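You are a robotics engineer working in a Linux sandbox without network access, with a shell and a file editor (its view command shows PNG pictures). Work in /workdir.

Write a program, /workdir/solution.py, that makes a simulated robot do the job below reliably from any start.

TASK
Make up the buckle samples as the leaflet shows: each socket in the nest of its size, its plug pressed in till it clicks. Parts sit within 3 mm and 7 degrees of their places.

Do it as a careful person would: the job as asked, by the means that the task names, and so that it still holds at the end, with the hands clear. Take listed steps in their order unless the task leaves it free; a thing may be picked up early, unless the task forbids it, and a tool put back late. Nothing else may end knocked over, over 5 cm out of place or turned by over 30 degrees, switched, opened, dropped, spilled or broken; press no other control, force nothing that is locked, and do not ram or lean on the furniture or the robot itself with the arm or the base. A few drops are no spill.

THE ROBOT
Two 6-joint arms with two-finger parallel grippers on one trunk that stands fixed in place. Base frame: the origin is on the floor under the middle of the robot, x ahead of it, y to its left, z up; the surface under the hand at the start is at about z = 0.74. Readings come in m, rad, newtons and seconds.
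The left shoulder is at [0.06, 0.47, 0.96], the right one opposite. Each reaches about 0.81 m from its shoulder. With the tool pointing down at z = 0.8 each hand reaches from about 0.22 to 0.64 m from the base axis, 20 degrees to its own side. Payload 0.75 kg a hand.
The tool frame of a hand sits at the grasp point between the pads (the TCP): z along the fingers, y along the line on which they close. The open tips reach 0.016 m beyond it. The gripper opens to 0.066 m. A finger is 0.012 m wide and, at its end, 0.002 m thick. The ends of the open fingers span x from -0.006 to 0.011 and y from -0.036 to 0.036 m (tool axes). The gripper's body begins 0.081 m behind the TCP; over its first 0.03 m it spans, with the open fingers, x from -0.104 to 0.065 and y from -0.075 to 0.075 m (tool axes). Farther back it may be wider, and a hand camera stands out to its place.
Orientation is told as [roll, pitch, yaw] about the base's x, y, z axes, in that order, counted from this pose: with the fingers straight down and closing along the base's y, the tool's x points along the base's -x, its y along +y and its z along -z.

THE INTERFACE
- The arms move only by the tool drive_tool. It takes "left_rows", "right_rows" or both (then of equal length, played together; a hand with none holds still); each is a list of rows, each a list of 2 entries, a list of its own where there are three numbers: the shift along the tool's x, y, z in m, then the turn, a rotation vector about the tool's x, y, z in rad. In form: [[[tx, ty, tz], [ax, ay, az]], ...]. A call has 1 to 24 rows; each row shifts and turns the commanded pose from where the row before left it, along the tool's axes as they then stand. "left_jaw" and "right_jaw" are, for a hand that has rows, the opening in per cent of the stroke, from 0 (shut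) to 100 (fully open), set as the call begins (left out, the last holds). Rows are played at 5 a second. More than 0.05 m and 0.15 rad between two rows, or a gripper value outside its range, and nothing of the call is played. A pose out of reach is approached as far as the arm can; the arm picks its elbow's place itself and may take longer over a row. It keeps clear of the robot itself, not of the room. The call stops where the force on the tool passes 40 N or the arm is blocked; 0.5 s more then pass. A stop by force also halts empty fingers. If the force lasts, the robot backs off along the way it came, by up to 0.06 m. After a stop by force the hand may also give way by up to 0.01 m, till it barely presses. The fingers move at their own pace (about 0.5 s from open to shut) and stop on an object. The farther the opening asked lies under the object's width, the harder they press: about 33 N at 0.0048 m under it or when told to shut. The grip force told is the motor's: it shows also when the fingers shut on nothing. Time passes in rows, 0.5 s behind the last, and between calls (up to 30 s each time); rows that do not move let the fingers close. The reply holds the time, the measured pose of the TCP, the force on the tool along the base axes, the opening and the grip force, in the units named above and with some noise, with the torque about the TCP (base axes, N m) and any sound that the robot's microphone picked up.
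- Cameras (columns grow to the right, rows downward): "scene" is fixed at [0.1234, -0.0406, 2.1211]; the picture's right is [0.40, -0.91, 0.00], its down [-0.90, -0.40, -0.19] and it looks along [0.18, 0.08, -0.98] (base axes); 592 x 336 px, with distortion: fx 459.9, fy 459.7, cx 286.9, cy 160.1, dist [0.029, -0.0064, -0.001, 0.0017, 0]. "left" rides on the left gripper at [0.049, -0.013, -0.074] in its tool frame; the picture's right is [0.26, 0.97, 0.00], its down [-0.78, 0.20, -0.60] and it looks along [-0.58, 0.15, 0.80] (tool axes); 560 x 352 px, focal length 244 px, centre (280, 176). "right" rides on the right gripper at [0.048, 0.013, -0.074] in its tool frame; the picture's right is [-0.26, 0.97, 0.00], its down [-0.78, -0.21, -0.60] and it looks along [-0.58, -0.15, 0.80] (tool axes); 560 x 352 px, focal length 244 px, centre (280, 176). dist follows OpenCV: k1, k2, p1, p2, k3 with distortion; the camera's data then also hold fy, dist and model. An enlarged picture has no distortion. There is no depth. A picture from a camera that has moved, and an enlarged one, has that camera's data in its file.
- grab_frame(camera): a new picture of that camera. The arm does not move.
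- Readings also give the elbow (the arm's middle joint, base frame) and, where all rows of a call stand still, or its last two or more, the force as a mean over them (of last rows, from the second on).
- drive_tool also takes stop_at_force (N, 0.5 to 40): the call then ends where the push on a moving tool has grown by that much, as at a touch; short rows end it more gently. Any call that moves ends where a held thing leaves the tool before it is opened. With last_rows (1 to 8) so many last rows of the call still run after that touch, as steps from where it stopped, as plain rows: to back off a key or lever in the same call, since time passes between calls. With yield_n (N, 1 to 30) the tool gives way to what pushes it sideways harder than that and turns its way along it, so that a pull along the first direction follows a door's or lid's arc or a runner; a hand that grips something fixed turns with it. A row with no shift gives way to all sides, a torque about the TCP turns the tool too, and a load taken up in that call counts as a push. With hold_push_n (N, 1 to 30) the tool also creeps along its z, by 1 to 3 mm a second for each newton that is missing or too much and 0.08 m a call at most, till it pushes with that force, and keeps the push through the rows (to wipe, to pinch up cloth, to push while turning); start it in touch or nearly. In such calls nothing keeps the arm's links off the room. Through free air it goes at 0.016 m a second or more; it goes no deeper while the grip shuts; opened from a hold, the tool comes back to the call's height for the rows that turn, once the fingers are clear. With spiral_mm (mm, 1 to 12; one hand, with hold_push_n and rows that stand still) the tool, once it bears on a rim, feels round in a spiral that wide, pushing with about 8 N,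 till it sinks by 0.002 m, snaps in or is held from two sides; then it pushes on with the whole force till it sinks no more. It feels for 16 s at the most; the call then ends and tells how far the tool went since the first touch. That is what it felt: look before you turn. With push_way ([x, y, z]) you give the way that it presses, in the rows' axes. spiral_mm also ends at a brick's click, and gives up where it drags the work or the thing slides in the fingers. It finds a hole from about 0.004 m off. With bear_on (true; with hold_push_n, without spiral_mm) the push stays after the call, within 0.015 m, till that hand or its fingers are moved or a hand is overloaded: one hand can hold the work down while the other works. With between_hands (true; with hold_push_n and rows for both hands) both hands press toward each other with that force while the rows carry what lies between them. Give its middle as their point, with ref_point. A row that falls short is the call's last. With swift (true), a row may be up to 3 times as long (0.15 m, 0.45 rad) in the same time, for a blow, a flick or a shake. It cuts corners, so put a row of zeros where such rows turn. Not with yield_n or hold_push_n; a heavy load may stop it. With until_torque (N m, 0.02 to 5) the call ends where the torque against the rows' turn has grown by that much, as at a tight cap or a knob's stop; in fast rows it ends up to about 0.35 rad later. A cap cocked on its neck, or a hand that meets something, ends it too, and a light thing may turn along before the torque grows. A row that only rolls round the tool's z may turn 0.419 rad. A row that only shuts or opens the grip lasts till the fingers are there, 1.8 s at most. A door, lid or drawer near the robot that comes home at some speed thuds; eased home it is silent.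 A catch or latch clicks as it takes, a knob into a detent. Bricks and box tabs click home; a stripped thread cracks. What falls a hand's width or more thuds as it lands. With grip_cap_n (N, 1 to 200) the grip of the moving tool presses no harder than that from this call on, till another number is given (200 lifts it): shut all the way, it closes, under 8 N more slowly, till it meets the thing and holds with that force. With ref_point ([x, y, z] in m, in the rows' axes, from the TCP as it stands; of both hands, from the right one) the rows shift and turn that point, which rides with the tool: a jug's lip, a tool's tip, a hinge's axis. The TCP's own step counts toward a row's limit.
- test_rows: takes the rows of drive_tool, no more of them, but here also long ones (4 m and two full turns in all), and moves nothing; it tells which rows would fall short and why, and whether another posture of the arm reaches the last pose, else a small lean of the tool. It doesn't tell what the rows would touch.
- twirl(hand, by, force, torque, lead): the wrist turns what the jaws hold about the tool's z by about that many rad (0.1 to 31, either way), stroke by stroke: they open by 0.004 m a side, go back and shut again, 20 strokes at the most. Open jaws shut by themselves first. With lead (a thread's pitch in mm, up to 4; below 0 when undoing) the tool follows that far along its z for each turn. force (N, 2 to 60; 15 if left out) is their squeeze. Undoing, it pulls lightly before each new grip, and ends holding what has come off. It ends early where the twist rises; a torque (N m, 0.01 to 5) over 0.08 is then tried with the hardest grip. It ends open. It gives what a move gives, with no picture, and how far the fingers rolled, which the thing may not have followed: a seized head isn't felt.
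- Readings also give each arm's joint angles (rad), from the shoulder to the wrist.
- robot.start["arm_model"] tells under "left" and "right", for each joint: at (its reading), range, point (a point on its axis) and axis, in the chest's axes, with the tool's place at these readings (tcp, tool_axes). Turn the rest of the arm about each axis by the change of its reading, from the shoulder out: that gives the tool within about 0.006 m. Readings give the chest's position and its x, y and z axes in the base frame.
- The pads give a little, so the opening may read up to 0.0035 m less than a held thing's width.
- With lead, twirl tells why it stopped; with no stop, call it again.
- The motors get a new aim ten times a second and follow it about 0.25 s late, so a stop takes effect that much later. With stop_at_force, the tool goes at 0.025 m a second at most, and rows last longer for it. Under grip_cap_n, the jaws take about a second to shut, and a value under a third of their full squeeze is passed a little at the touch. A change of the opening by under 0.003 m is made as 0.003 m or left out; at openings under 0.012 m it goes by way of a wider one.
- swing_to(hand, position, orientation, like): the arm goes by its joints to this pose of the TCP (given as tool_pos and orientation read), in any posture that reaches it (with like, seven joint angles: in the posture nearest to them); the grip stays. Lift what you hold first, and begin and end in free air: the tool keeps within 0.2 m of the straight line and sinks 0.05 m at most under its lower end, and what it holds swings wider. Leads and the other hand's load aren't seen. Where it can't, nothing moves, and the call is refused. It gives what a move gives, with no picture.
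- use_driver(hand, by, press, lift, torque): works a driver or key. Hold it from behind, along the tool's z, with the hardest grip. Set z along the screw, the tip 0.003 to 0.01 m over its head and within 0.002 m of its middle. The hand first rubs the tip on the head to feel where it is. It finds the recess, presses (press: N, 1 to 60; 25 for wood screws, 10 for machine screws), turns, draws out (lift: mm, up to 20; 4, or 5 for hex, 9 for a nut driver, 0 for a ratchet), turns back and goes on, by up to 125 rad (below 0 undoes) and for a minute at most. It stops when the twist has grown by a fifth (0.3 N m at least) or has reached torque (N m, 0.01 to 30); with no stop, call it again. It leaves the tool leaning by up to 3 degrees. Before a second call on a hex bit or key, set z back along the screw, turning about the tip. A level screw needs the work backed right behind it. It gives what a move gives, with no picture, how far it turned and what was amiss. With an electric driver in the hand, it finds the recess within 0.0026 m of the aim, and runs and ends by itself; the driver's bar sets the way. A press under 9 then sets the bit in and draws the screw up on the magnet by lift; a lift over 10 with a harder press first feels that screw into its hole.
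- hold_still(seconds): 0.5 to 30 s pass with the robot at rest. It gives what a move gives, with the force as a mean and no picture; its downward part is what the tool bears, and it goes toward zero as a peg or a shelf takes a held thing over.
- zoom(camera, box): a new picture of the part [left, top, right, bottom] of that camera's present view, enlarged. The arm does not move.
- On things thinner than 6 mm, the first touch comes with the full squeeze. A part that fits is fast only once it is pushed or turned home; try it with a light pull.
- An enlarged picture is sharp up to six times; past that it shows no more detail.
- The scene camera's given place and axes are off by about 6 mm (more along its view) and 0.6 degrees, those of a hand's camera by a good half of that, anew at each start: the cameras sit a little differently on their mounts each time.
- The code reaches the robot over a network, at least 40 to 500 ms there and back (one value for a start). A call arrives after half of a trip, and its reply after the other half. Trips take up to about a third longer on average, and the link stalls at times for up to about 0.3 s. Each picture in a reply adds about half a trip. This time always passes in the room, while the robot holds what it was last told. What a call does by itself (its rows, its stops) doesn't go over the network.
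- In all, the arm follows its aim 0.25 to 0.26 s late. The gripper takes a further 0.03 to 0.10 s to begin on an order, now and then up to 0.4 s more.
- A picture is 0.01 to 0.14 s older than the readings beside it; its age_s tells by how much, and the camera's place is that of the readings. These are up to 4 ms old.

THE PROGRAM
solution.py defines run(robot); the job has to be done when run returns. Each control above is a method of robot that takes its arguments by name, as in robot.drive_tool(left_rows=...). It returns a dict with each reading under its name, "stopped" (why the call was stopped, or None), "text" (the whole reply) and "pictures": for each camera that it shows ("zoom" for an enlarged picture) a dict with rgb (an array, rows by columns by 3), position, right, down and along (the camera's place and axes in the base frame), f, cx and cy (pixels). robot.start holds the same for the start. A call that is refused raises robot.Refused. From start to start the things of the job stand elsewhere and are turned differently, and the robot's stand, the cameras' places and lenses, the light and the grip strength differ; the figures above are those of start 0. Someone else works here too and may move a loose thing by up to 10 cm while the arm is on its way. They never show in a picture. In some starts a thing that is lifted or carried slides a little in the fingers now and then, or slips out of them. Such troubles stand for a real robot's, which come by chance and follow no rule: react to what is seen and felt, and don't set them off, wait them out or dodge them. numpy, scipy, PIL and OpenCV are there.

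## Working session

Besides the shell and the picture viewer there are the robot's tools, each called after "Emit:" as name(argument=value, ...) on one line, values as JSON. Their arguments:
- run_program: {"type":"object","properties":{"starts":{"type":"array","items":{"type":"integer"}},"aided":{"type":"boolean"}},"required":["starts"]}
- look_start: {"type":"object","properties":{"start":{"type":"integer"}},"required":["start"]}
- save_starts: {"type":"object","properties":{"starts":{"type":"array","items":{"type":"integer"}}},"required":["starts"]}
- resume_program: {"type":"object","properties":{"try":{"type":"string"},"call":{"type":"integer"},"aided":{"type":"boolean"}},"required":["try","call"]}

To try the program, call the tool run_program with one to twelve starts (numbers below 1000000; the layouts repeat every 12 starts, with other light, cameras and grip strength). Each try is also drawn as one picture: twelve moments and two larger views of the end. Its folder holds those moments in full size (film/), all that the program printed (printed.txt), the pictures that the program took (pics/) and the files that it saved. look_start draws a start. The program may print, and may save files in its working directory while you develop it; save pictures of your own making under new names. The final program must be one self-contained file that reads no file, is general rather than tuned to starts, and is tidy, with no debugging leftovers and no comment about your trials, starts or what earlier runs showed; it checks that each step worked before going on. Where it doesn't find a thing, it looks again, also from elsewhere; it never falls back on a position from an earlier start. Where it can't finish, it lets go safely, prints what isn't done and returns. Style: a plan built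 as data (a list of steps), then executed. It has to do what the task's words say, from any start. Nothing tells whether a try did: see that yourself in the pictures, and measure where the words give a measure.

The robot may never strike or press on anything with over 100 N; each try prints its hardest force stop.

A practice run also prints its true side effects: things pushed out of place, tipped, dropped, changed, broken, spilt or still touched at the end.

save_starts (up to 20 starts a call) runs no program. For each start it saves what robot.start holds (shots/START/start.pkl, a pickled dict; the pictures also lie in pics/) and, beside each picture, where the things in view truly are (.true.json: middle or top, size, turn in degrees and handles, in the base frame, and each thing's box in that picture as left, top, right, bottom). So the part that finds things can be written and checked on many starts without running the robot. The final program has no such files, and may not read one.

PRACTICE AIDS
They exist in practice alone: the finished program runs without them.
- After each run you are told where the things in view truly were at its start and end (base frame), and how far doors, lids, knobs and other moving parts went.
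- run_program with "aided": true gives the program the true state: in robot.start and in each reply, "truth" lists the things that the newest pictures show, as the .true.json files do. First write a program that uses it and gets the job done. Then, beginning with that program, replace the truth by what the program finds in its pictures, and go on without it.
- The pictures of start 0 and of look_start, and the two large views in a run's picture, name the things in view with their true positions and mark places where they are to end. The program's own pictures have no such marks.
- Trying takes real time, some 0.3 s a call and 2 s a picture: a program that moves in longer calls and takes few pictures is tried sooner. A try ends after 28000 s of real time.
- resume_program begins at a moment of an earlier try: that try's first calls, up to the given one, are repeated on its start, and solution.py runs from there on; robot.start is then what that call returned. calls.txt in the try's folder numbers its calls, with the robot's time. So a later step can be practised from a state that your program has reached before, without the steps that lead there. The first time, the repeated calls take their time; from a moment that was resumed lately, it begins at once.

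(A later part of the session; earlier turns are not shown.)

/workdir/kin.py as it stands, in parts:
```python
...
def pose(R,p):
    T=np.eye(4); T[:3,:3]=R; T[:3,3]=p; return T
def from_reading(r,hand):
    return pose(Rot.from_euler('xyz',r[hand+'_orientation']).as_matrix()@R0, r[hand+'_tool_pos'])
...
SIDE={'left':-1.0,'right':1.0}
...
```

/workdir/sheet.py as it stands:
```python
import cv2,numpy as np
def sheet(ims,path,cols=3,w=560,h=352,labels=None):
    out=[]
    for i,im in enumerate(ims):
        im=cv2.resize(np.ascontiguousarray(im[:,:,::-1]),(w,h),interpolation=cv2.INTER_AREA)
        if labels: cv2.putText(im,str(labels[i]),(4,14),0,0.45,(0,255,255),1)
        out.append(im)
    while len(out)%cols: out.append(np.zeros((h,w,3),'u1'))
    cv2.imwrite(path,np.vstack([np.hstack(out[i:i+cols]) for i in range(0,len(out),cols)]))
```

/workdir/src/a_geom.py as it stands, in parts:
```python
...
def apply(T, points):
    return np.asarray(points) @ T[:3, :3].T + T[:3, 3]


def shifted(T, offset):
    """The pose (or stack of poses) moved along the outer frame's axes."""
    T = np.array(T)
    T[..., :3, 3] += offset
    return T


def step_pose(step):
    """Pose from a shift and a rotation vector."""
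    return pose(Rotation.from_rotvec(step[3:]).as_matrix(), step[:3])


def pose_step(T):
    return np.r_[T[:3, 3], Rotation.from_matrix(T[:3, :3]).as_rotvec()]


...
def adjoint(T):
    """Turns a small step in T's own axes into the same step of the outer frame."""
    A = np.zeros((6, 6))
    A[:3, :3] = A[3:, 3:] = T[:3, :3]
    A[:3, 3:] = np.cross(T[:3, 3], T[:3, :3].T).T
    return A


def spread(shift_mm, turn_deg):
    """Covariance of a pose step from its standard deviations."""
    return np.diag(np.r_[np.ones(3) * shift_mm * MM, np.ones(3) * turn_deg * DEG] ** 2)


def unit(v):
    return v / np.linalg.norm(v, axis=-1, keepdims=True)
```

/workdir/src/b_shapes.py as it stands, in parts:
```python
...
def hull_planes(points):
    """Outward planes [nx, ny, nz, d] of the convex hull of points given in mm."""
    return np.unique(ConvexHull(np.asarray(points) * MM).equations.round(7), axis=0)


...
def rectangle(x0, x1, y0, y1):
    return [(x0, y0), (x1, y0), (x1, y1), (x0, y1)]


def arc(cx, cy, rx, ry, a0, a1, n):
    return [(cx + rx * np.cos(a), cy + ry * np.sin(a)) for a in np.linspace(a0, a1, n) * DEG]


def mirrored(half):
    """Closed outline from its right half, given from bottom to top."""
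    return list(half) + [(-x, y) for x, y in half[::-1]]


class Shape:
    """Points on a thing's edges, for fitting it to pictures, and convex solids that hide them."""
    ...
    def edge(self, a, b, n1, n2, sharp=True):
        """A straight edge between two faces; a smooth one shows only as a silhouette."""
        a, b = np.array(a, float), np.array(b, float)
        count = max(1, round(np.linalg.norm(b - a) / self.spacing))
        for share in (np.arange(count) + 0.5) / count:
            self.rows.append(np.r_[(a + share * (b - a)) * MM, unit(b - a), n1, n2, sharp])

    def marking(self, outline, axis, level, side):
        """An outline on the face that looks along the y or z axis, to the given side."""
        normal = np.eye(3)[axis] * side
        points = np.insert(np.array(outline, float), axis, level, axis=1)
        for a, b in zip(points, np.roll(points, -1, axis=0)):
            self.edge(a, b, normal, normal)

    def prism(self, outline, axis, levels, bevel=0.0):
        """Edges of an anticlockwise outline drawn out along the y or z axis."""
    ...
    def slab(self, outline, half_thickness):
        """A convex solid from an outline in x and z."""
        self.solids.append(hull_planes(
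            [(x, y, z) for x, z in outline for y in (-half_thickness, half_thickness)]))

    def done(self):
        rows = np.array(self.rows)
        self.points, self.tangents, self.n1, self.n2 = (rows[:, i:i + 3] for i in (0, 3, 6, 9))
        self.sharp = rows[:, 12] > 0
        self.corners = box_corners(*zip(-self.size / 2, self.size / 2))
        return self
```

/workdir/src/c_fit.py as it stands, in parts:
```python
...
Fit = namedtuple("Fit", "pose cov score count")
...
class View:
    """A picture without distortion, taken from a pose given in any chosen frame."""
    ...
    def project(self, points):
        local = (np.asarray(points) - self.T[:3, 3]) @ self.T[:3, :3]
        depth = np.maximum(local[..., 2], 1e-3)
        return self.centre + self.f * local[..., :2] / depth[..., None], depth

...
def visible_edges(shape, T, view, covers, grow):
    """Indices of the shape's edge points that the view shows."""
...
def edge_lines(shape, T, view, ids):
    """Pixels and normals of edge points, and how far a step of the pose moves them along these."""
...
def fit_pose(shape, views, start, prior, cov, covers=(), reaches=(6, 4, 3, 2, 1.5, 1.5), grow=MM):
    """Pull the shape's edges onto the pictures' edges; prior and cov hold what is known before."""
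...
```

```bash
cd /workdir; cat >> src/b_shapes.py <<'EOF'


WEBBING = {"white": 20, "red": 25, "blue": 32, "green": 38, "black": 50}
FIXTURE_SIZE = (329.0, 65.3, 22.0)
NEST_LINE, NEST_DEPTH, NEST_PLAY = 8.4, 12.0, 0.9
HEAD = 22.4


def width_of(colour):
    return WEBBING[colour] + 10.0


def thickness_of(colour):
    return 9.2 + 0.08 * WEBBING[colour]


def nest_centres():
    """Distance of each nest from the middle of the fixture, along it."""
    ends = np.cumsum([width_of(colour) + 19 for colour in WEBBING]) - FIXTURE_SIZE[0] / 2
    return {colour: end - width_of(colour) / 2 for colour, end in zip(WEBBING, ends)}


def socket_shape(colour):
    """x across, y through the faces, z towards the mouth."""
    web = WEBBING[colour]
    x, y, z = width_of(colour) / 2, thickness_of(colour) / 2, 16 + 0.2 * web
    shape = Shape((2 * x, 2 * y, 2 * z), 1.0)
    notch = arc(x, 4.4, 5.3, z - 13.7, 270, 90, 9)
    half = arc(x - 2.7, 2.7 - z, 2.7, 2.7, -90, 0, 4) + notch + [(x, z)]
    shape.prism(mirrored(half), 1, (-y, y), 0.22)
    for side in (-1, 1):
        shape.marking(rectangle(-web / 2, web / 2, 4.05 - z, 8.7 - z), 1, side * y, side)
    shape.marking(rectangle(2.2 - x, x - 2.2, 2.2 - y, y - 2.2), 2, z, 1)
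    for piece in [half[:5], half[-2:]] + [notch[i:i + 3:2] for i in range(0, 8, 2)]:
        shape.slab(mirrored(piece), y)
    return shape.done()


def plug_shape(colour):
    """x across, y through the faces, z from the prongs to the head."""
    web = WEBBING[colour]
    x, y, z = width_of(colour) / 2, thickness_of(colour) / 2, 19.5 + 0.2 * web
    neck = z - HEAD
    shape = Shape((2 * x, 2 * y, 2 * z), 1.0)
    head = mirrored([(x, neck)] + arc(x - 4.4, z - 4.4, 4.4, 4.4, 0, 90, 5))
    shape.prism(head, 1, (-y, y), 0.22)
    shape.slab(head, y)
    for side, top in product((-1, 1), (4.4, 11.6)):
        shape.marking(rectangle(-web / 2, web / 2, z - top - 3.8, z - top), 1, side * y, side)
    guide = mirrored([(1.2, -z), (2.8, 3.3 - z), (2.8, neck - 0.5)])
    latch = [(x - 5.0, -z), (x - 2.9, 3.3 - z), (x - 0.75, neck - 12.3), (x - 0.75, neck - 10.3),
             (x - 2.95, neck - 10.3), (x - 2.95, neck - 0.5), (x - 5.4, neck - 0.5), (x - 7.8, 3.3 - z)]
    for outline in (guide, latch, [(-a, b) for a, b in latch[::-1]]):
        shape.prism(outline, 1, (2.8 - y, y - 2.8))
    shape.slab(guide, y - 2.8)
    for side, piece in product((-1, 1), (latch[:4] + latch[7:], latch[4:])):
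        shape.slab([(side * a, b) for a, b in piece], y - 2.8)
    return shape.done()


def block_shape(size, pockets):
    """A block with rectangles (middle x, middle y, length, breadth) in its top."""
    x, y, z = np.array(size) / 2
    shape = Shape(size, 2.5)
    shape.prism(rectangle(-x, x, -y, y), 2, (-z, z))
    shape.slab(rectangle(-x, x, -z, z), y)
    for u, v, length, breadth in pockets:
        shape.marking(rectangle(u - length / 2, u + length / 2, v - breadth / 2, v + breadth / 2), 2, z, 1)
    return shape.done()


def fixture_shape():
    """x from the smallest nest to the largest, y from the labels to the nests."""
    nests = [(u, NEST_LINE, width_of(colour) + NEST_PLAY, thickness_of(colour) + NEST_PLAY)
             for colour, u in nest_centres().items()]
    labels = [(u, NEST_LINE - 28.8, 35.9, 14.0) for u in nest_centres().values()]
    return block_shape(FIXTURE_SIZE, nests + labels)


def finger_corner(side, near, outer, back, opening):
    """A point on a finger's edge, so far back from its tip, in the tool's axes."""
    x = 7.8 + 0.205 * back if near else -2.0 - 0.362 * back
    y = opening / 2 + (2.2 + 0.425 * back if outer else 0.1 * back)
    return np.array([x, side * y, 16.0 - back])


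def fingers_shape(opening):
    shape = Shape((1, 1, 1), 1.5)
    for side in (-1, 1):
        across = [unit(np.array([-1, 0, 0.362])), unit(np.array([1, 0, 0.205]))]
        faces = [unit(np.array([0, -side, -0.1])), unit(np.array([0, side, 0.425]))]
        for near, outer in product((0, 1), (0, 1)):
            ends = [finger_corner(side, near, outer, back, opening) for back in (0, 36)]
            shape.edge(*ends, across[near], faces[outer], False)
        for outer in (0, 1):
            ends = [finger_corner(side, near, outer, 0, opening) for near in (0, 1)]
            shape.edge(*ends, faces[outer], UP, False)
        shape.solids.append(hull_planes([finger_corner(side, *corner, opening)
                                         for corner in product((0, 1), (0, 1), (0, 54))]))
        shape.solids.append(hull_planes([(x, side * (opening / 2 + y), z) for y in (5.5, 27.5) for x, z in
                                         ((19, -36), (26, -43), (29, -50), (25, -58), (-27, -58), (-21, -36))]))
    return shape.done()
EOF
cat >> src/c_fit.py <<'EOF'


def edge_directions(view, shrink):
    """Edge strength times the cosine and sine of twice its direction, in a smaller picture."""
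    small = cv2.resize(view.smooth, None, fx=1 / shrink, fy=1 / shrink, interpolation=cv2.INTER_AREA)
    dx, dy = (cv2.Sobel(small, cv2.CV_32F, 1 - k, k) / 8 for k in (0, 1))
    xx, yy, xy = (np.sum(a * b, axis=2) for a, b in ((dx, dx), (dy, dy), (dx, dy)))
    level = xx + yy + (0.05 * (small.mean(axis=2) + 25)) ** 2
    return cv2.GaussianBlur(np.dstack([(xx - yy) / level, 2 * xy / level]), (0, 0), 0.8)


def slid_poses(shape, T, view, covers, directions, shrink, radius):
    """The pose slid across the picture to where the shape's edges match best, with their merit."""
    ids = visible_edges(shape, T, view, covers, 0.0)
    if len(ids) < 20:
        return []
    pixels, normals, _ = edge_lines(shape, T, view, ids[::1 + len(ids) // 200])
    wanted = np.c_[normals[:, 0] ** 2 - normals[:, 1] ** 2, 2 * normals[:, 0] * normals[:, 1]]
    cells = np.round((pixels + 0.5) / shrink - 0.5).astype(int)
    padded = np.pad(directions, ((radius + 1,) * 2, (radius + 1,) * 2, (0, 0)))
    merit = sum(padded[v + 1:v + 2 * radius + 2, u + 1:u + 2 * radius + 2] @ way
                for (u, v), way in zip(cells, wanted)) / len(cells)
    peaks = np.argwhere(merit >= cv2.dilate(merit, np.ones((5, 5))))
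    depth = np.median(view.project(apply(T, shape.points[ids]))[1])
    out = []
    for peak in sorted(peaks, key=lambda at: -merit[tuple(at)])[:3]:
        slide = view.T[:3, :2] @ (peak[::-1] - radius) * shrink * depth / view.f
        out.append((merit[tuple(peak)], shifted(T, slide)))
    return out


def search_pose(shape, views, prior, cov, covers=(), tries=16, keep=5, merit=None):
    """Fit a shape whose pose is known only roughly; the first view is the one searched."""
    view, shrink = views[0], 3
    directions = edge_directions(view, shrink)
    ids = visible_edges(shape, prior, view, (), 0.0)
    if not len(ids):
        return Fit(prior, cov, 0.0, 0)
    J = edge_lines(shape, prior, view, ids)[2]
    radius = int(np.clip(3.5 * np.sqrt(np.median(np.sum(J @ cov * J, axis=1))) / shrink, 2, 50))
    steps = np.random.default_rng(0).multivariate_normal(np.zeros(6), cov, tries)
    steps[0] = 0
    found = [item for step in steps
             for item in slid_poses(shape, prior @ step_pose(step), view, covers, directions, shrink, radius)]
    starts = [prior]
    for _, T in sorted(found, key=lambda item: -item[0]):
        if len(starts) <= 2 * keep and (len(starts) <= keep or all(gap(T, U)[0] > 5 * MM for U in starts)):
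            starts.append(T)
    fits = [fit_pose(shape, views, T, prior, cov, covers) for T in starts]
    most = max(1, *(fit.count for fit in fits))

    def worth(fit):
        drift = pose_step(inv(prior) @ fit.pose)
        seen = np.sqrt(min(1.0, 1.5 * fit.count / most))
        return fit.score * seen * (merit(fit) if merit else 1) - 0.002 * drift @ np.linalg.solve(cov, drift)

    return max(fits, key=worth)
EOF
cat > m5.py <<'EOF'
from dev import *
import kin,time
F=fixture_shape(); S=fingers_shape(66)
res=[]
for st in (0,3):
  D=pickle.load(open(f'runs/012_start{st}/data.pkl','rb'))
  for h in HANDS:
    d=[x for x in D if x['h']==h]
    M=pose(np.array([[0.256*-kin.SIDE[h],0.9666,0],[-0.776,0.2055*-kin.SIDE[h],-0.596],[-0.5765,0.153*-kin.SIDE[h],0.8026]]).T,(0.0485,0.0129*kin.SIDE[h],-0.0739))
    U,_,V=np.linalg.svd(M[:3,:3]); M[:3,:3]=U@V
    f=search_pose(S,[View(d[0]['cal'],M)],np.eye(4),spread(3.5,0.35)); M=inv(f.pose)@M; print(st,h,'cal',f.score,M[:3,3]*1000)
    TF=pose(rot(2,-90*DEG),(0.541-0.0084,0,0.751)); t0=time.time(); sc=[]
    for x in d:
        T=kin.from_reading(x['r1'],h); x['T']=T
        if x['p'] is not None:
            prior=inv(T)@TF; A=adjoint(inv(prior)@pose(p=(0,0,-0.08))); cov=A@spread(6,2.5)@A.T
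            f=search_pose(F,[View(x['p'],M)],prior,cov,S.solids); x['true']=TF@inv(f.pose); x['score']=f.score; sc.append(f.score)
        x.pop('p'); x.pop('cal'); x['st']=st; res.append(x)
    print(np.round(sc,2),time.time()-t0)
pickle.dump(res,open('my/armerr.pkl','wb'))
EOF
python3 m5.py
```

```text
0 left cal 0.9815943453465594 [ 51.381 -15.003 -70.056]
[0.89 0.89 0.88 0.87 0.91 0.91 0.88 0.88 0.66 0.66 0.88 0.89 0.88 0.88 0.84 0.84 0.91 0.91 0.9  0.9  0.8  0.78 0.77 0.77 0.77 0.77 0.91 0.92 0.74 0.74 0.92 0.91 0.84
 0.84 0.78 0.78 0.86 0.88 0.76 0.76 0.87 0.87 0.87 0.88] 9.426853895187378
0 right cal 0.9659398255018851 [ 47.44   11.719 -73.866]
[0.86 0.87 0.85 0.85 0.79 0.8  0.8  0.79 0.86 0.87 0.8  0.8  0.78 0.78 0.78 0.78 0.81 0.82 0.81 0.81 0.79 0.79 0.79 0.79 0.77 0.77 0.82 0.82 0.84 0.86 0.81 0.81 0.85
 0.86 0.82 0.8  0.79 0.78 0.83 0.84 0.84 0.83 0.82 0.82] 8.534152269363403
3 left cal 0.9790493328988378 [ 51.408 -16.235 -72.164]
[0.87 0.87 0.84 0.84 0.88 0.88 0.85 0.85 0.65 0.65 0.86 0.87 0.87 0.85 0.84 0.86 0.88 0.88 0.87 0.87 0.78 0.77 0.77 0.77 0.75 0.78 0.89 0.89 0.75 0.75 0.87 0.87 0.83
 0.83 0.77 0.78 0.85 0.86 0.75 0.75 0.84 0.85 0.87 0.87] 9.979591846466064
3 right cal 0.9724569947583634 [ 48.727  12.93  -74.324]
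[0.88 0.88 0.85 0.85 0.78 0.8  0.8  0.8  0.82 0.83 0.82 0.82 0.82 0.81 0.79 0.79 0.84 0.86 0.85 0.86 0.77 0.76 0.81 0.81 0.79 0.8  0.88 0.88 0.87 0.89 0.84 0.84 0.85
 0.85 0.83 0.84 0.78 0.79 0.85 0.86 0.87 0.86 0.83 0.83] 7.686794757843018
```

```bash
cd /workdir; ls; ls src runs my | head -100
```

```text
__pycache__
build.sh
dev.py
e1.py
e2.py
e3.py
e4.py
e5.py
g.py
kin.py
m1.py
m2.py
m3.py
m4.py
m5.py
my
ortho.py
pics
pm.py
runs
sheet.py
shots
solution.py
src
start0
my:
a.png
armerr.pkl
b.png
init.pkl
scenes_a.png
scenes_b.png

runs:
002_start1
003_start1
004_start1
005_start0
005_start1
005_start10
005_start11
005_start2
005_start3
005_start4
005_start5
005_start6
005_start7
005_start8
005_start9
006_start1
007_start0
008_start0
009_start0
010_start0
011_start0
011_start1
011_start2
011_start3
011_start4
011_start5
012_start0
012_start3

src:
a_geom.py
b_shapes.py
c_fit.py
```

```bash
cd /workdir; cat src/a_geom.py src/b_shapes.py src/c_fit.py
```

```text
"""Make up five side-release buckle samples on their fixture, in the leaflet's order."""
from collections import namedtuple
from itertools import product

import cv2
import numpy as np
from scipy.spatial import ConvexHull
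from scipy.spatial.transform import Rotation

MM = 1e-3
DEG = np.pi / 180
TABLE_Z = 0.74
UP = np.array([0.0, 0.0, 1.0])
HANDS = ("left", "right")


# ------------------------------------------------------------------ poses

def rot(axis, angle):
    """Rotation about the x, y or z axis (0, 1, 2); angle may be an array."""
    c, s = np.cos(angle), np.sin(angle)
    i, j = (axis + 1) % 3, (axis + 2) % 3
    R = np.zeros(np.shape(angle) + (3, 3))
    R[..., axis, axis] = 1
    R[..., i, i] = R[..., j, j] = c
    R[..., j, i], R[..., i, j] = s, -s
    return R


def pose(R=None, p=(0, 0, 0)):
    T = np.eye(4)
    T[:3, 3] = p
    if R is not None:
        T[:3, :3] = R
    return T


def inv(T):
    return np.linalg.inv(T)


def apply(T, points):
    return np.asarray(points) @ T[:3, :3].T + T[:3, 3]


def shifted(T, offset):
    """The pose (or stack of poses) moved along the outer frame's axes."""
    T = np.array(T)
    T[..., :3, 3] += offset
    return T


def step_pose(step):
    """Pose from a shift and a rotation vector."""
    return pose(Rotation.from_rotvec(step[3:]).as_matrix(), step[:3])


def pose_step(T):
    return np.r_[T[:3, 3], Rotation.from_matrix(T[:3, :3]).as_rotvec()]


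def gap(A, B):
    """Distance and angle between two poses."""
    step = pose_step(inv(A) @ B)
    return np.linalg.norm(step[:3]), np.linalg.norm(step[3:])


def blend(A, B, share):
    return A @ step_pose(share * pose_step(inv(A) @ B))


def adjoint(T):
    """Turns a small step in T's own axes into the same step of the outer frame."""
    A = np.zeros((6, 6))
    A[:3, :3] = A[3:, 3:] = T[:3, :3]
    A[:3, 3:] = np.cross(T[:3, 3], T[:3, :3].T).T
    return A


def spread(shift_mm, turn_deg):
    """Covariance of a pose step from its standard deviations."""
    return np.diag(np.r_[np.ones(3) * shift_mm * MM, np.ones(3) * turn_deg * DEG] ** 2)


def unit(v):
    return v / np.linalg.norm(v, axis=-1, keepdims=True)


# ------------------------------------------------------------------ shapes (drawn in mm)

def hull_planes(points):
    """Outward planes [nx, ny, nz, d] of the convex hull of points given in mm."""
    return np.unique(ConvexHull(np.asarray(points) * MM).equations.round(7), axis=0)


def box_corners(xs, ys, zs):
    return np.array(list(product(xs, ys, zs)), float)


def rectangle(x0, x1, y0, y1):
    return [(x0, y0), (x1, y0), (x1, y1), (x0, y1)]


def arc(cx, cy, rx, ry, a0, a1, n):
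    return [(cx + rx * np.cos(a), cy + ry * np.sin(a)) for a in np.linspace(a0, a1, n) * DEG]


def mirrored(half):
    """Closed outline from its right half, given from bottom to top."""
    return list(half) + [(-x, y) for x, y in half[::-1]]


class Shape:
    """Points on a thing's edges, for fitting it to pictures, and convex solids that hide them."""

    def __init__(self, size, spacing):
        self.size = np.array(size) * MM
        self.spacing = spacing
        self.solids = []
        self.rows = []

    def edge(self, a, b, n1, n2, sharp=True):
        """A straight edge between two faces; a smooth one shows only as a silhouette."""
        a, b = np.array(a, float), np.array(b, float)
        count = max(1, round(np.linalg.norm(b - a) / self.spacing))
        for share in (np.arange(count) + 0.5) / count:
            self.rows.append(np.r_[(a + share * (b - a)) * MM, unit(b - a), n1, n2, sharp])

    def marking(self, outline, axis, level, side):
        """An outline on the face that looks along the y or z axis, to the given side."""
        normal = np.eye(3)[axis] * side
        points = np.insert(np.array(outline, float), axis, level, axis=1)
        for a, b in zip(points, np.roll(points, -1, axis=0)):
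            self.edge(a, b, normal, normal)

    def prism(self, outline, axis, levels, bevel=0.0):
        """Edges of an anticlockwise outline drawn out along the y or z axis."""
        flat = np.array(outline, float)
        along = unit(np.roll(flat, -1, axis=0) - flat)
        normals = np.insert(along[:, ::-1] * [1, -1], axis, 0, axis=1)
        way = np.eye(3)[axis]
        for i, normal in enumerate(normals):
            a, b = (np.insert(flat[k % len(flat)], axis, 0) for k in (i, i + 1))
            for side, level in zip((-1, 1), levels):
                lift = way * (level - side * bevel) - normal * bevel
                self.edge(a + lift, b + lift, normal, way * side)
            before = normals[i - 1]
            self.edge(a + way * levels[0], a + way * levels[1], before, normal, before @ normal < 0.5)

    def slab(self, outline, half_thickness):
        """A convex solid from an outline in x and z."""
        self.solids.append(hull_planes(
            [(x, y, z) for x, z in outline for y in (-half_thickness, half_thickness)]))

    def done(self):
        rows = np.array(self.rows)
        self.points, self.tangents, self.n1, self.n2 = (rows[:, i:i + 3] for i in (0, 3, 6, 9))
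        self.sharp = rows[:, 12] > 0
        self.corners = box_corners(*zip(-self.size / 2, self.size / 2))
        return self


WEBBING = {"white": 20, "red": 25, "blue": 32, "green": 38, "black": 50}
FIXTURE_SIZE = (329.0, 65.3, 22.0)
NEST_LINE, NEST_DEPTH, NEST_PLAY = 8.4, 12.0, 0.9
HEAD = 22.4


def width_of(colour):
    return WEBBING[colour] + 10.0


def thickness_of(colour):
    return 9.2 + 0.08 * WEBBING[colour]


def nest_centres():
    """Distance of each nest from the middle of the fixture, along it."""
    ends = np.cumsum([width_of(colour) + 19 for colour in WEBBING]) - FIXTURE_SIZE[0] / 2
    return {colour: end - width_of(colour) / 2 for colour, end in zip(WEBBING, ends)}


def socket_shape(colour):
    """x across, y through the faces, z towards the mouth."""
    web = WEBBING[colour]
    x, y, z = width_of(colour) / 2, thickness_of(colour) / 2, 16 + 0.2 * web
    shape = Shape((2 * x, 2 * y, 2 * z), 1.0)
    notch = arc(x, 4.4, 5.3, z - 13.7, 270, 90, 9)
    half = arc(x - 2.7, 2.7 - z, 2.7, 2.7, -90, 0, 4) + notch + [(x, z)]
    shape.prism(mirrored(half), 1, (-y, y), 0.22)
    for side in (-1, 1):
        shape.marking(rectangle(-web / 2, web / 2, 4.05 - z, 8.7 - z), 1, side * y, side)
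    shape.marking(rectangle(2.2 - x, x - 2.2, 2.2 - y, y - 2.2), 2, z, 1)
    for piece in [half[:5], half[-2:]] + [notch[i:i + 3:2] for i in range(0, 8, 2)]:
        shape.slab(mirrored(piece), y)
    return shape.done()


def plug_shape(colour):
    """x across, y through the faces, z from the prongs to the head."""
    web = WEBBING[colour]
    x, y, z = width_of(colour) / 2, thickness_of(colour) / 2, 19.5 + 0.2 * web
    neck = z - HEAD
    shape = Shape((2 * x, 2 * y, 2 * z), 1.0)
    head = mirrored([(x, neck)] + arc(x - 4.4, z - 4.4, 4.4, 4.4, 0, 90, 5))
    shape.prism(head, 1, (-y, y), 0.22)
    shape.slab(head, y)
    for side, top in product((-1, 1), (4.4, 11.6)):
        shape.marking(rectangle(-web / 2, web / 2, z - top - 3.8, z - top), 1, side * y, side)
    guide = mirrored([(1.2, -z), (2.8, 3.3 - z), (2.8, neck - 0.5)])
    latch = [(x - 5.0, -z), (x - 2.9, 3.3 - z), (x - 0.75, neck - 12.3), (x - 0.75, neck - 10.3),
             (x - 2.95, neck - 10.3), (x - 2.95, neck - 0.5), (x - 5.4, neck - 0.5), (x - 7.8, 3.3 - z)]
    for outline in (guide, latch, [(-a, b) for a, b in latch[::-1]]):
        shape.prism(outline, 1, (2.8 - y, y - 2.8))
    shape.slab(guide, y - 2.8)
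    for side, piece in product((-1, 1), (latch[:4] + latch[7:], latch[4:])):
        shape.slab([(side * a, b) for a, b in piece], y - 2.8)
    return shape.done()


def block_shape(size, pockets):
    """A block with rectangles (middle x, middle y, length, breadth) in its top."""
    x, y, z = np.array(size) / 2
    shape = Shape(size, 2.5)
    shape.prism(rectangle(-x, x, -y, y), 2, (-z, z))
    shape.slab(rectangle(-x, x, -z, z), y)
    for u, v, length, breadth in pockets:
        shape.marking(rectangle(u - length / 2, u + length / 2, v - breadth / 2, v + breadth / 2), 2, z, 1)
    return shape.done()


def fixture_shape():
    """x from the smallest nest to the largest, y from the labels to the nests."""
    nests = [(u, NEST_LINE, width_of(colour) + NEST_PLAY, thickness_of(colour) + NEST_PLAY)
             for colour, u in nest_centres().items()]
    labels = [(u, NEST_LINE - 28.8, 35.9, 14.0) for u in nest_centres().values()]
    return block_shape(FIXTURE_SIZE, nests + labels)


def finger_corner(side, near, outer, back, opening):
    """A point on a finger's edge, so far back from its tip, in the tool's axes."""
    x = 7.8 + 0.205 * back if near else -2.0 - 0.362 * back
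    y = opening / 2 + (2.2 + 0.425 * back if outer else 0.1 * back)
    return np.array([x, side * y, 16.0 - back])


def fingers_shape(opening):
    shape = Shape((1, 1, 1), 1.5)
    for side in (-1, 1):
        across = [unit(np.array([-1, 0, 0.362])), unit(np.array([1, 0, 0.205]))]
        faces = [unit(np.array([0, -side, -0.1])), unit(np.array([0, side, 0.425]))]
        for near, outer in product((0, 1), (0, 1)):
            ends = [finger_corner(side, near, outer, back, opening) for back in (0, 36)]
            shape.edge(*ends, across[near], faces[outer], False)
        for outer in (0, 1):
            ends = [finger_corner(side, near, outer, 0, opening) for near in (0, 1)]
            shape.edge(*ends, faces[outer], UP, False)
        shape.solids.append(hull_planes([finger_corner(side, *corner, opening)
                                         for corner in product((0, 1), (0, 1), (0, 54))]))
        shape.solids.append(hull_planes([(x, side * (opening / 2 + y), z) for y in (5.5, 27.5) for x, z in
                                         ((19, -36), (26, -43), (29, -50), (25, -58), (-27, -58), (-21, -36))]))
    return shape.done()


# ------------------------------------------------------------------ fitting shapes to pictures

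Fit = namedtuple("Fit", "pose cov score count")


def camera_pose(picture):
    U, _, V = np.linalg.svd(np.array([picture[k] for k in ("right", "down", "along")]).T)
    return pose(U @ V, picture["position"])


class View:
    """A picture without distortion, taken from a pose given in any chosen frame."""

    def __init__(self, picture, T):
        self.rgb = picture["rgb"]
        self.f = picture["f"]
        self.centre = np.array([picture["cx"], picture["cy"]]) - 0.5
        self.size = np.array(self.rgb.shape[1::-1])
        self.T = T
        self.smooth = cv2.GaussianBlur(self.rgb.astype(np.float32), (0, 0), 0.8)

    def project(self, points):
        local = (np.asarray(points) - self.T[:3, 3]) @ self.T[:3, :3]
        depth = np.maximum(local[..., 2], 1e-3)
        return self.centre + self.f * local[..., :2] / depth[..., None], depth

    def ray(self, pixels):
        flat = (np.asarray(pixels) - self.centre) / self.f
        return np.insert(flat, 2, 1.0, axis=-1) @ self.T[:3, :3].T

    def contains(self, pixels, border=3):
        return np.all((pixels >= border) & (pixels <= self.size - 1 - border), axis=-1)


def sample(image, pixels):
    pixels = pixels.astype(np.float32)
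    return cv2.remap(image, pixels[..., 0], pixels[..., 1], cv2.INTER_LINEAR,
                     borderMode=cv2.BORDER_REPLICATE)


def hidden(points, eye, solids, grow):
    """Which points have one of the convex solids, grown by so much, between them and the eye."""
    out = np.zeros(len(points), bool)
    for planes in solids:
        height = points @ planes[:, :3].T + planes[:, 3] - grow
        rate = (eye - points) @ planes[:, :3].T
        rate[np.abs(rate) < 1e-12] = 1e-12
        share = -height / rate
        enter = np.where(rate < 0, share, 0).max(axis=1).clip(0)
        leave = np.where(rate > 0, share, 1).min(axis=1).clip(None, 1)
        out |= enter < leave
    return out


def placed(solids, T):
    return [planes @ inv(T) for planes in solids]


def visible_edges(shape, T, view, covers, grow):
    """Indices of the shape's edge points that the view shows."""
    eye = apply(inv(T), view.T[:3, 3])
    sight = unit(eye - shape.points)
    a, b = np.sum(sight * shape.n1, axis=1), np.sum(sight * shape.n2, axis=1)
    facing = (np.maximum(a, b) > 0.06) & (shape.sharp | (np.minimum(a, b) <= 0.06))
    points = apply(T, shape.points)
    pixels, depth = view.project(points)
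    ids = np.flatnonzero(facing & view.contains(pixels) & (depth > 0.02))
    ids = ids[~hidden(shape.points[ids], eye, shape.solids, -0.35 * MM)]
    return ids[~hidden(points[ids], view.T[:3, 3], covers, grow)]


def edge_lines(shape, T, view, ids):
    """Pixels and normals of edge points, and how far a step of the pose moves them along these."""
    local = inv(view.T) @ T
    points = apply(local, shape.points[ids])
    tangents = shape.tangents[ids] @ local[:3, :3].T
    flat = points[:, :2] / points[:, 2:]
    along = unit(tangents[:, :2] - flat * tangents[:, 2:] + 1e-9)
    normals = along[:, ::-1] * [1, -1]
    pull = np.c_[normals, -np.sum(normals * flat, axis=1)] * view.f / points[:, 2:] @ local[:3, :3]
    return view.centre + view.f * flat, normals, np.c_[pull, np.cross(shape.points[ids], pull)]


def find_edges(view, pixels, normals, reach):
    """Offset and strength of the likeliest edge along each normal, about reach pixels away."""
    span = int(np.ceil(2.5 * reach)) + 2
    offsets = np.arange(-span, span + 1.0)
    line = pixels[:, None] + offsets[:, None] * normals[:, None]
    along = (normals[:, ::-1] * [1, -1])[:, None]
    profile = sum(sample(view.smooth, line + k * along) for k in (-2, -1, 0, 1, 2)) / 5
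    slope = np.linalg.norm(profile[:, 2:] - profile[:, :-2], axis=2) / 2
    before, here, after = slope[:, :-2], slope[:, 1:-1], slope[:, 2:]
    contrast = here / (profile[:, 2:-2].mean(axis=2) + 25)
    strength = contrast ** 2 / (contrast ** 2 + 0.035 ** 2) * ((here >= before) & (here > after))
    best = np.argmax(strength * contrast ** 0.25 * np.exp(-0.5 * (offsets[2:-2] / reach) ** 2), axis=1)
    at = np.arange(len(best)), best
    bend = np.minimum(before[at] - 2 * here[at] + after[at], -1e-6)
    return offsets[2:-2][best] + np.clip(0.5 * (before[at] - after[at]) / bend, -0.5, 0.5), strength[at]


def fit_pose(shape, views, start, prior, cov, covers=(), reaches=(6, 4, 3, 2, 1.5, 1.5), grow=MM):
    """Pull the shape's edges onto the pictures' edges; prior and cov hold what is known before."""
    T, known = start, inv(cov)
    information, score, count = known, 0.0, 0
    for reach in reaches:
        lines = []
        for view in views:
            ids = visible_edges(shape, T, view, covers, grow)
            if len(ids):
                pixels, normals, J = edge_lines(shape, T, view, ids)
                lines.append((J, *find_edges(view, pixels, normals, reach)))
        if not lines:
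            return Fit(T, cov, 0.0, 0)
        J, offset, strength = (np.concatenate(column) for column in zip(*lines))
        drift = pose_step(inv(prior) @ T)
        step = np.zeros(6)
        for scale in (1.5, 0.8, 0.5, 0.4):
            weight = strength / (1 + ((offset - J @ step) / (scale * reach)) ** 2) ** 2 / reach ** 2
            information = known + (J.T * weight) @ J
            step = np.linalg.solve(information, (J.T * weight) @ offset - known @ drift)
        T = T @ step_pose(step)
        score, count = np.mean(strength * np.exp(-0.5 * ((offset - J @ step) / 1.2) ** 2)), len(J)
    return Fit(T, inv(information), score, count)


def edge_directions(view, shrink):
    """Edge strength times the cosine and sine of twice its direction, in a smaller picture."""
    small = cv2.resize(view.smooth, None, fx=1 / shrink, fy=1 / shrink, interpolation=cv2.INTER_AREA)
    dx, dy = (cv2.Sobel(small, cv2.CV_32F, 1 - k, k) / 8 for k in (0, 1))
    xx, yy, xy = (np.sum(a * b, axis=2) for a, b in ((dx, dx), (dy, dy), (dx, dy)))
    level = xx + yy + (0.05 * (small.mean(axis=2) + 25)) ** 2
    return cv2.GaussianBlur(np.dstack([(xx - yy) / level, 2 * xy / level]), (0, 0), 0.8)


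def slid_poses(shape, T, view, covers, directions, shrink, radius):
    """The pose slid across the picture to where the shape's edges match best, with their merit."""
    ids = visible_edges(shape, T, view, covers, 0.0)
    if len(ids) < 20:
        return []
    pixels, normals, _ = edge_lines(shape, T, view, ids[::1 + len(ids) // 200])
    wanted = np.c_[normals[:, 0] ** 2 - normals[:, 1] ** 2, 2 * normals[:, 0] * normals[:, 1]]
    cells = np.round((pixels + 0.5) / shrink - 0.5).astype(int)
    padded = np.pad(directions, ((radius + 1,) * 2, (radius + 1,) * 2, (0, 0)))
    merit = sum(padded[v + 1:v + 2 * radius + 2, u + 1:u + 2 * radius + 2] @ way
                for (u, v), way in zip(cells, wanted)) / len(cells)
    peaks = np.argwhere(merit >= cv2.dilate(merit, np.ones((5, 5))))
    depth = np.median(view.project(apply(T, shape.points[ids]))[1])
    out = []
    for peak in sorted(peaks, key=lambda at: -merit[tuple(at)])[:3]:
        slide = view.T[:3, :2] @ (peak[::-1] - radius) * shrink * depth / view.f
        out.append((merit[tuple(peak)], shifted(T, slide)))
    return out


def search_pose(shape, views, prior, cov, covers=(), tries=16, keep=5, merit=None):
    """Fit a shape whose pose is known only roughly; the first view is the one searched."""
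    view, shrink = views[0], 3
    directions = edge_directions(view, shrink)
    ids = visible_edges(shape, prior, view, (), 0.0)
    if not len(ids):
        return Fit(prior, cov, 0.0, 0)
    J = edge_lines(shape, prior, view, ids)[2]
    radius = int(np.clip(3.5 * np.sqrt(np.median(np.sum(J @ cov * J, axis=1))) / shrink, 2, 50))
    steps = np.random.default_rng(0).multivariate_normal(np.zeros(6), cov, tries)
    steps[0] = 0
    found = [item for step in steps
             for item in slid_poses(shape, prior @ step_pose(step), view, covers, directions, shrink, radius)]
    starts = [prior]
    for _, T in sorted(found, key=lambda item: -item[0]):
        if len(starts) <= 2 * keep and (len(starts) <= keep or all(gap(T, U)[0] > 5 * MM for U in starts)):
            starts.append(T)
    fits = [fit_pose(shape, views, T, prior, cov, covers) for T in starts]
    most = max(1, *(fit.count for fit in fits))

    def worth(fit):
        drift = pose_step(inv(prior) @ fit.pose)
        seen = np.sqrt(min(1.0, 1.5 * fit.count / most))
        return fit.score * seen * (merit(fit) if merit else 1) - 0.002 * drift @ np.linalg.solve(cov, drift)

    return max(fits, key=worth)
```

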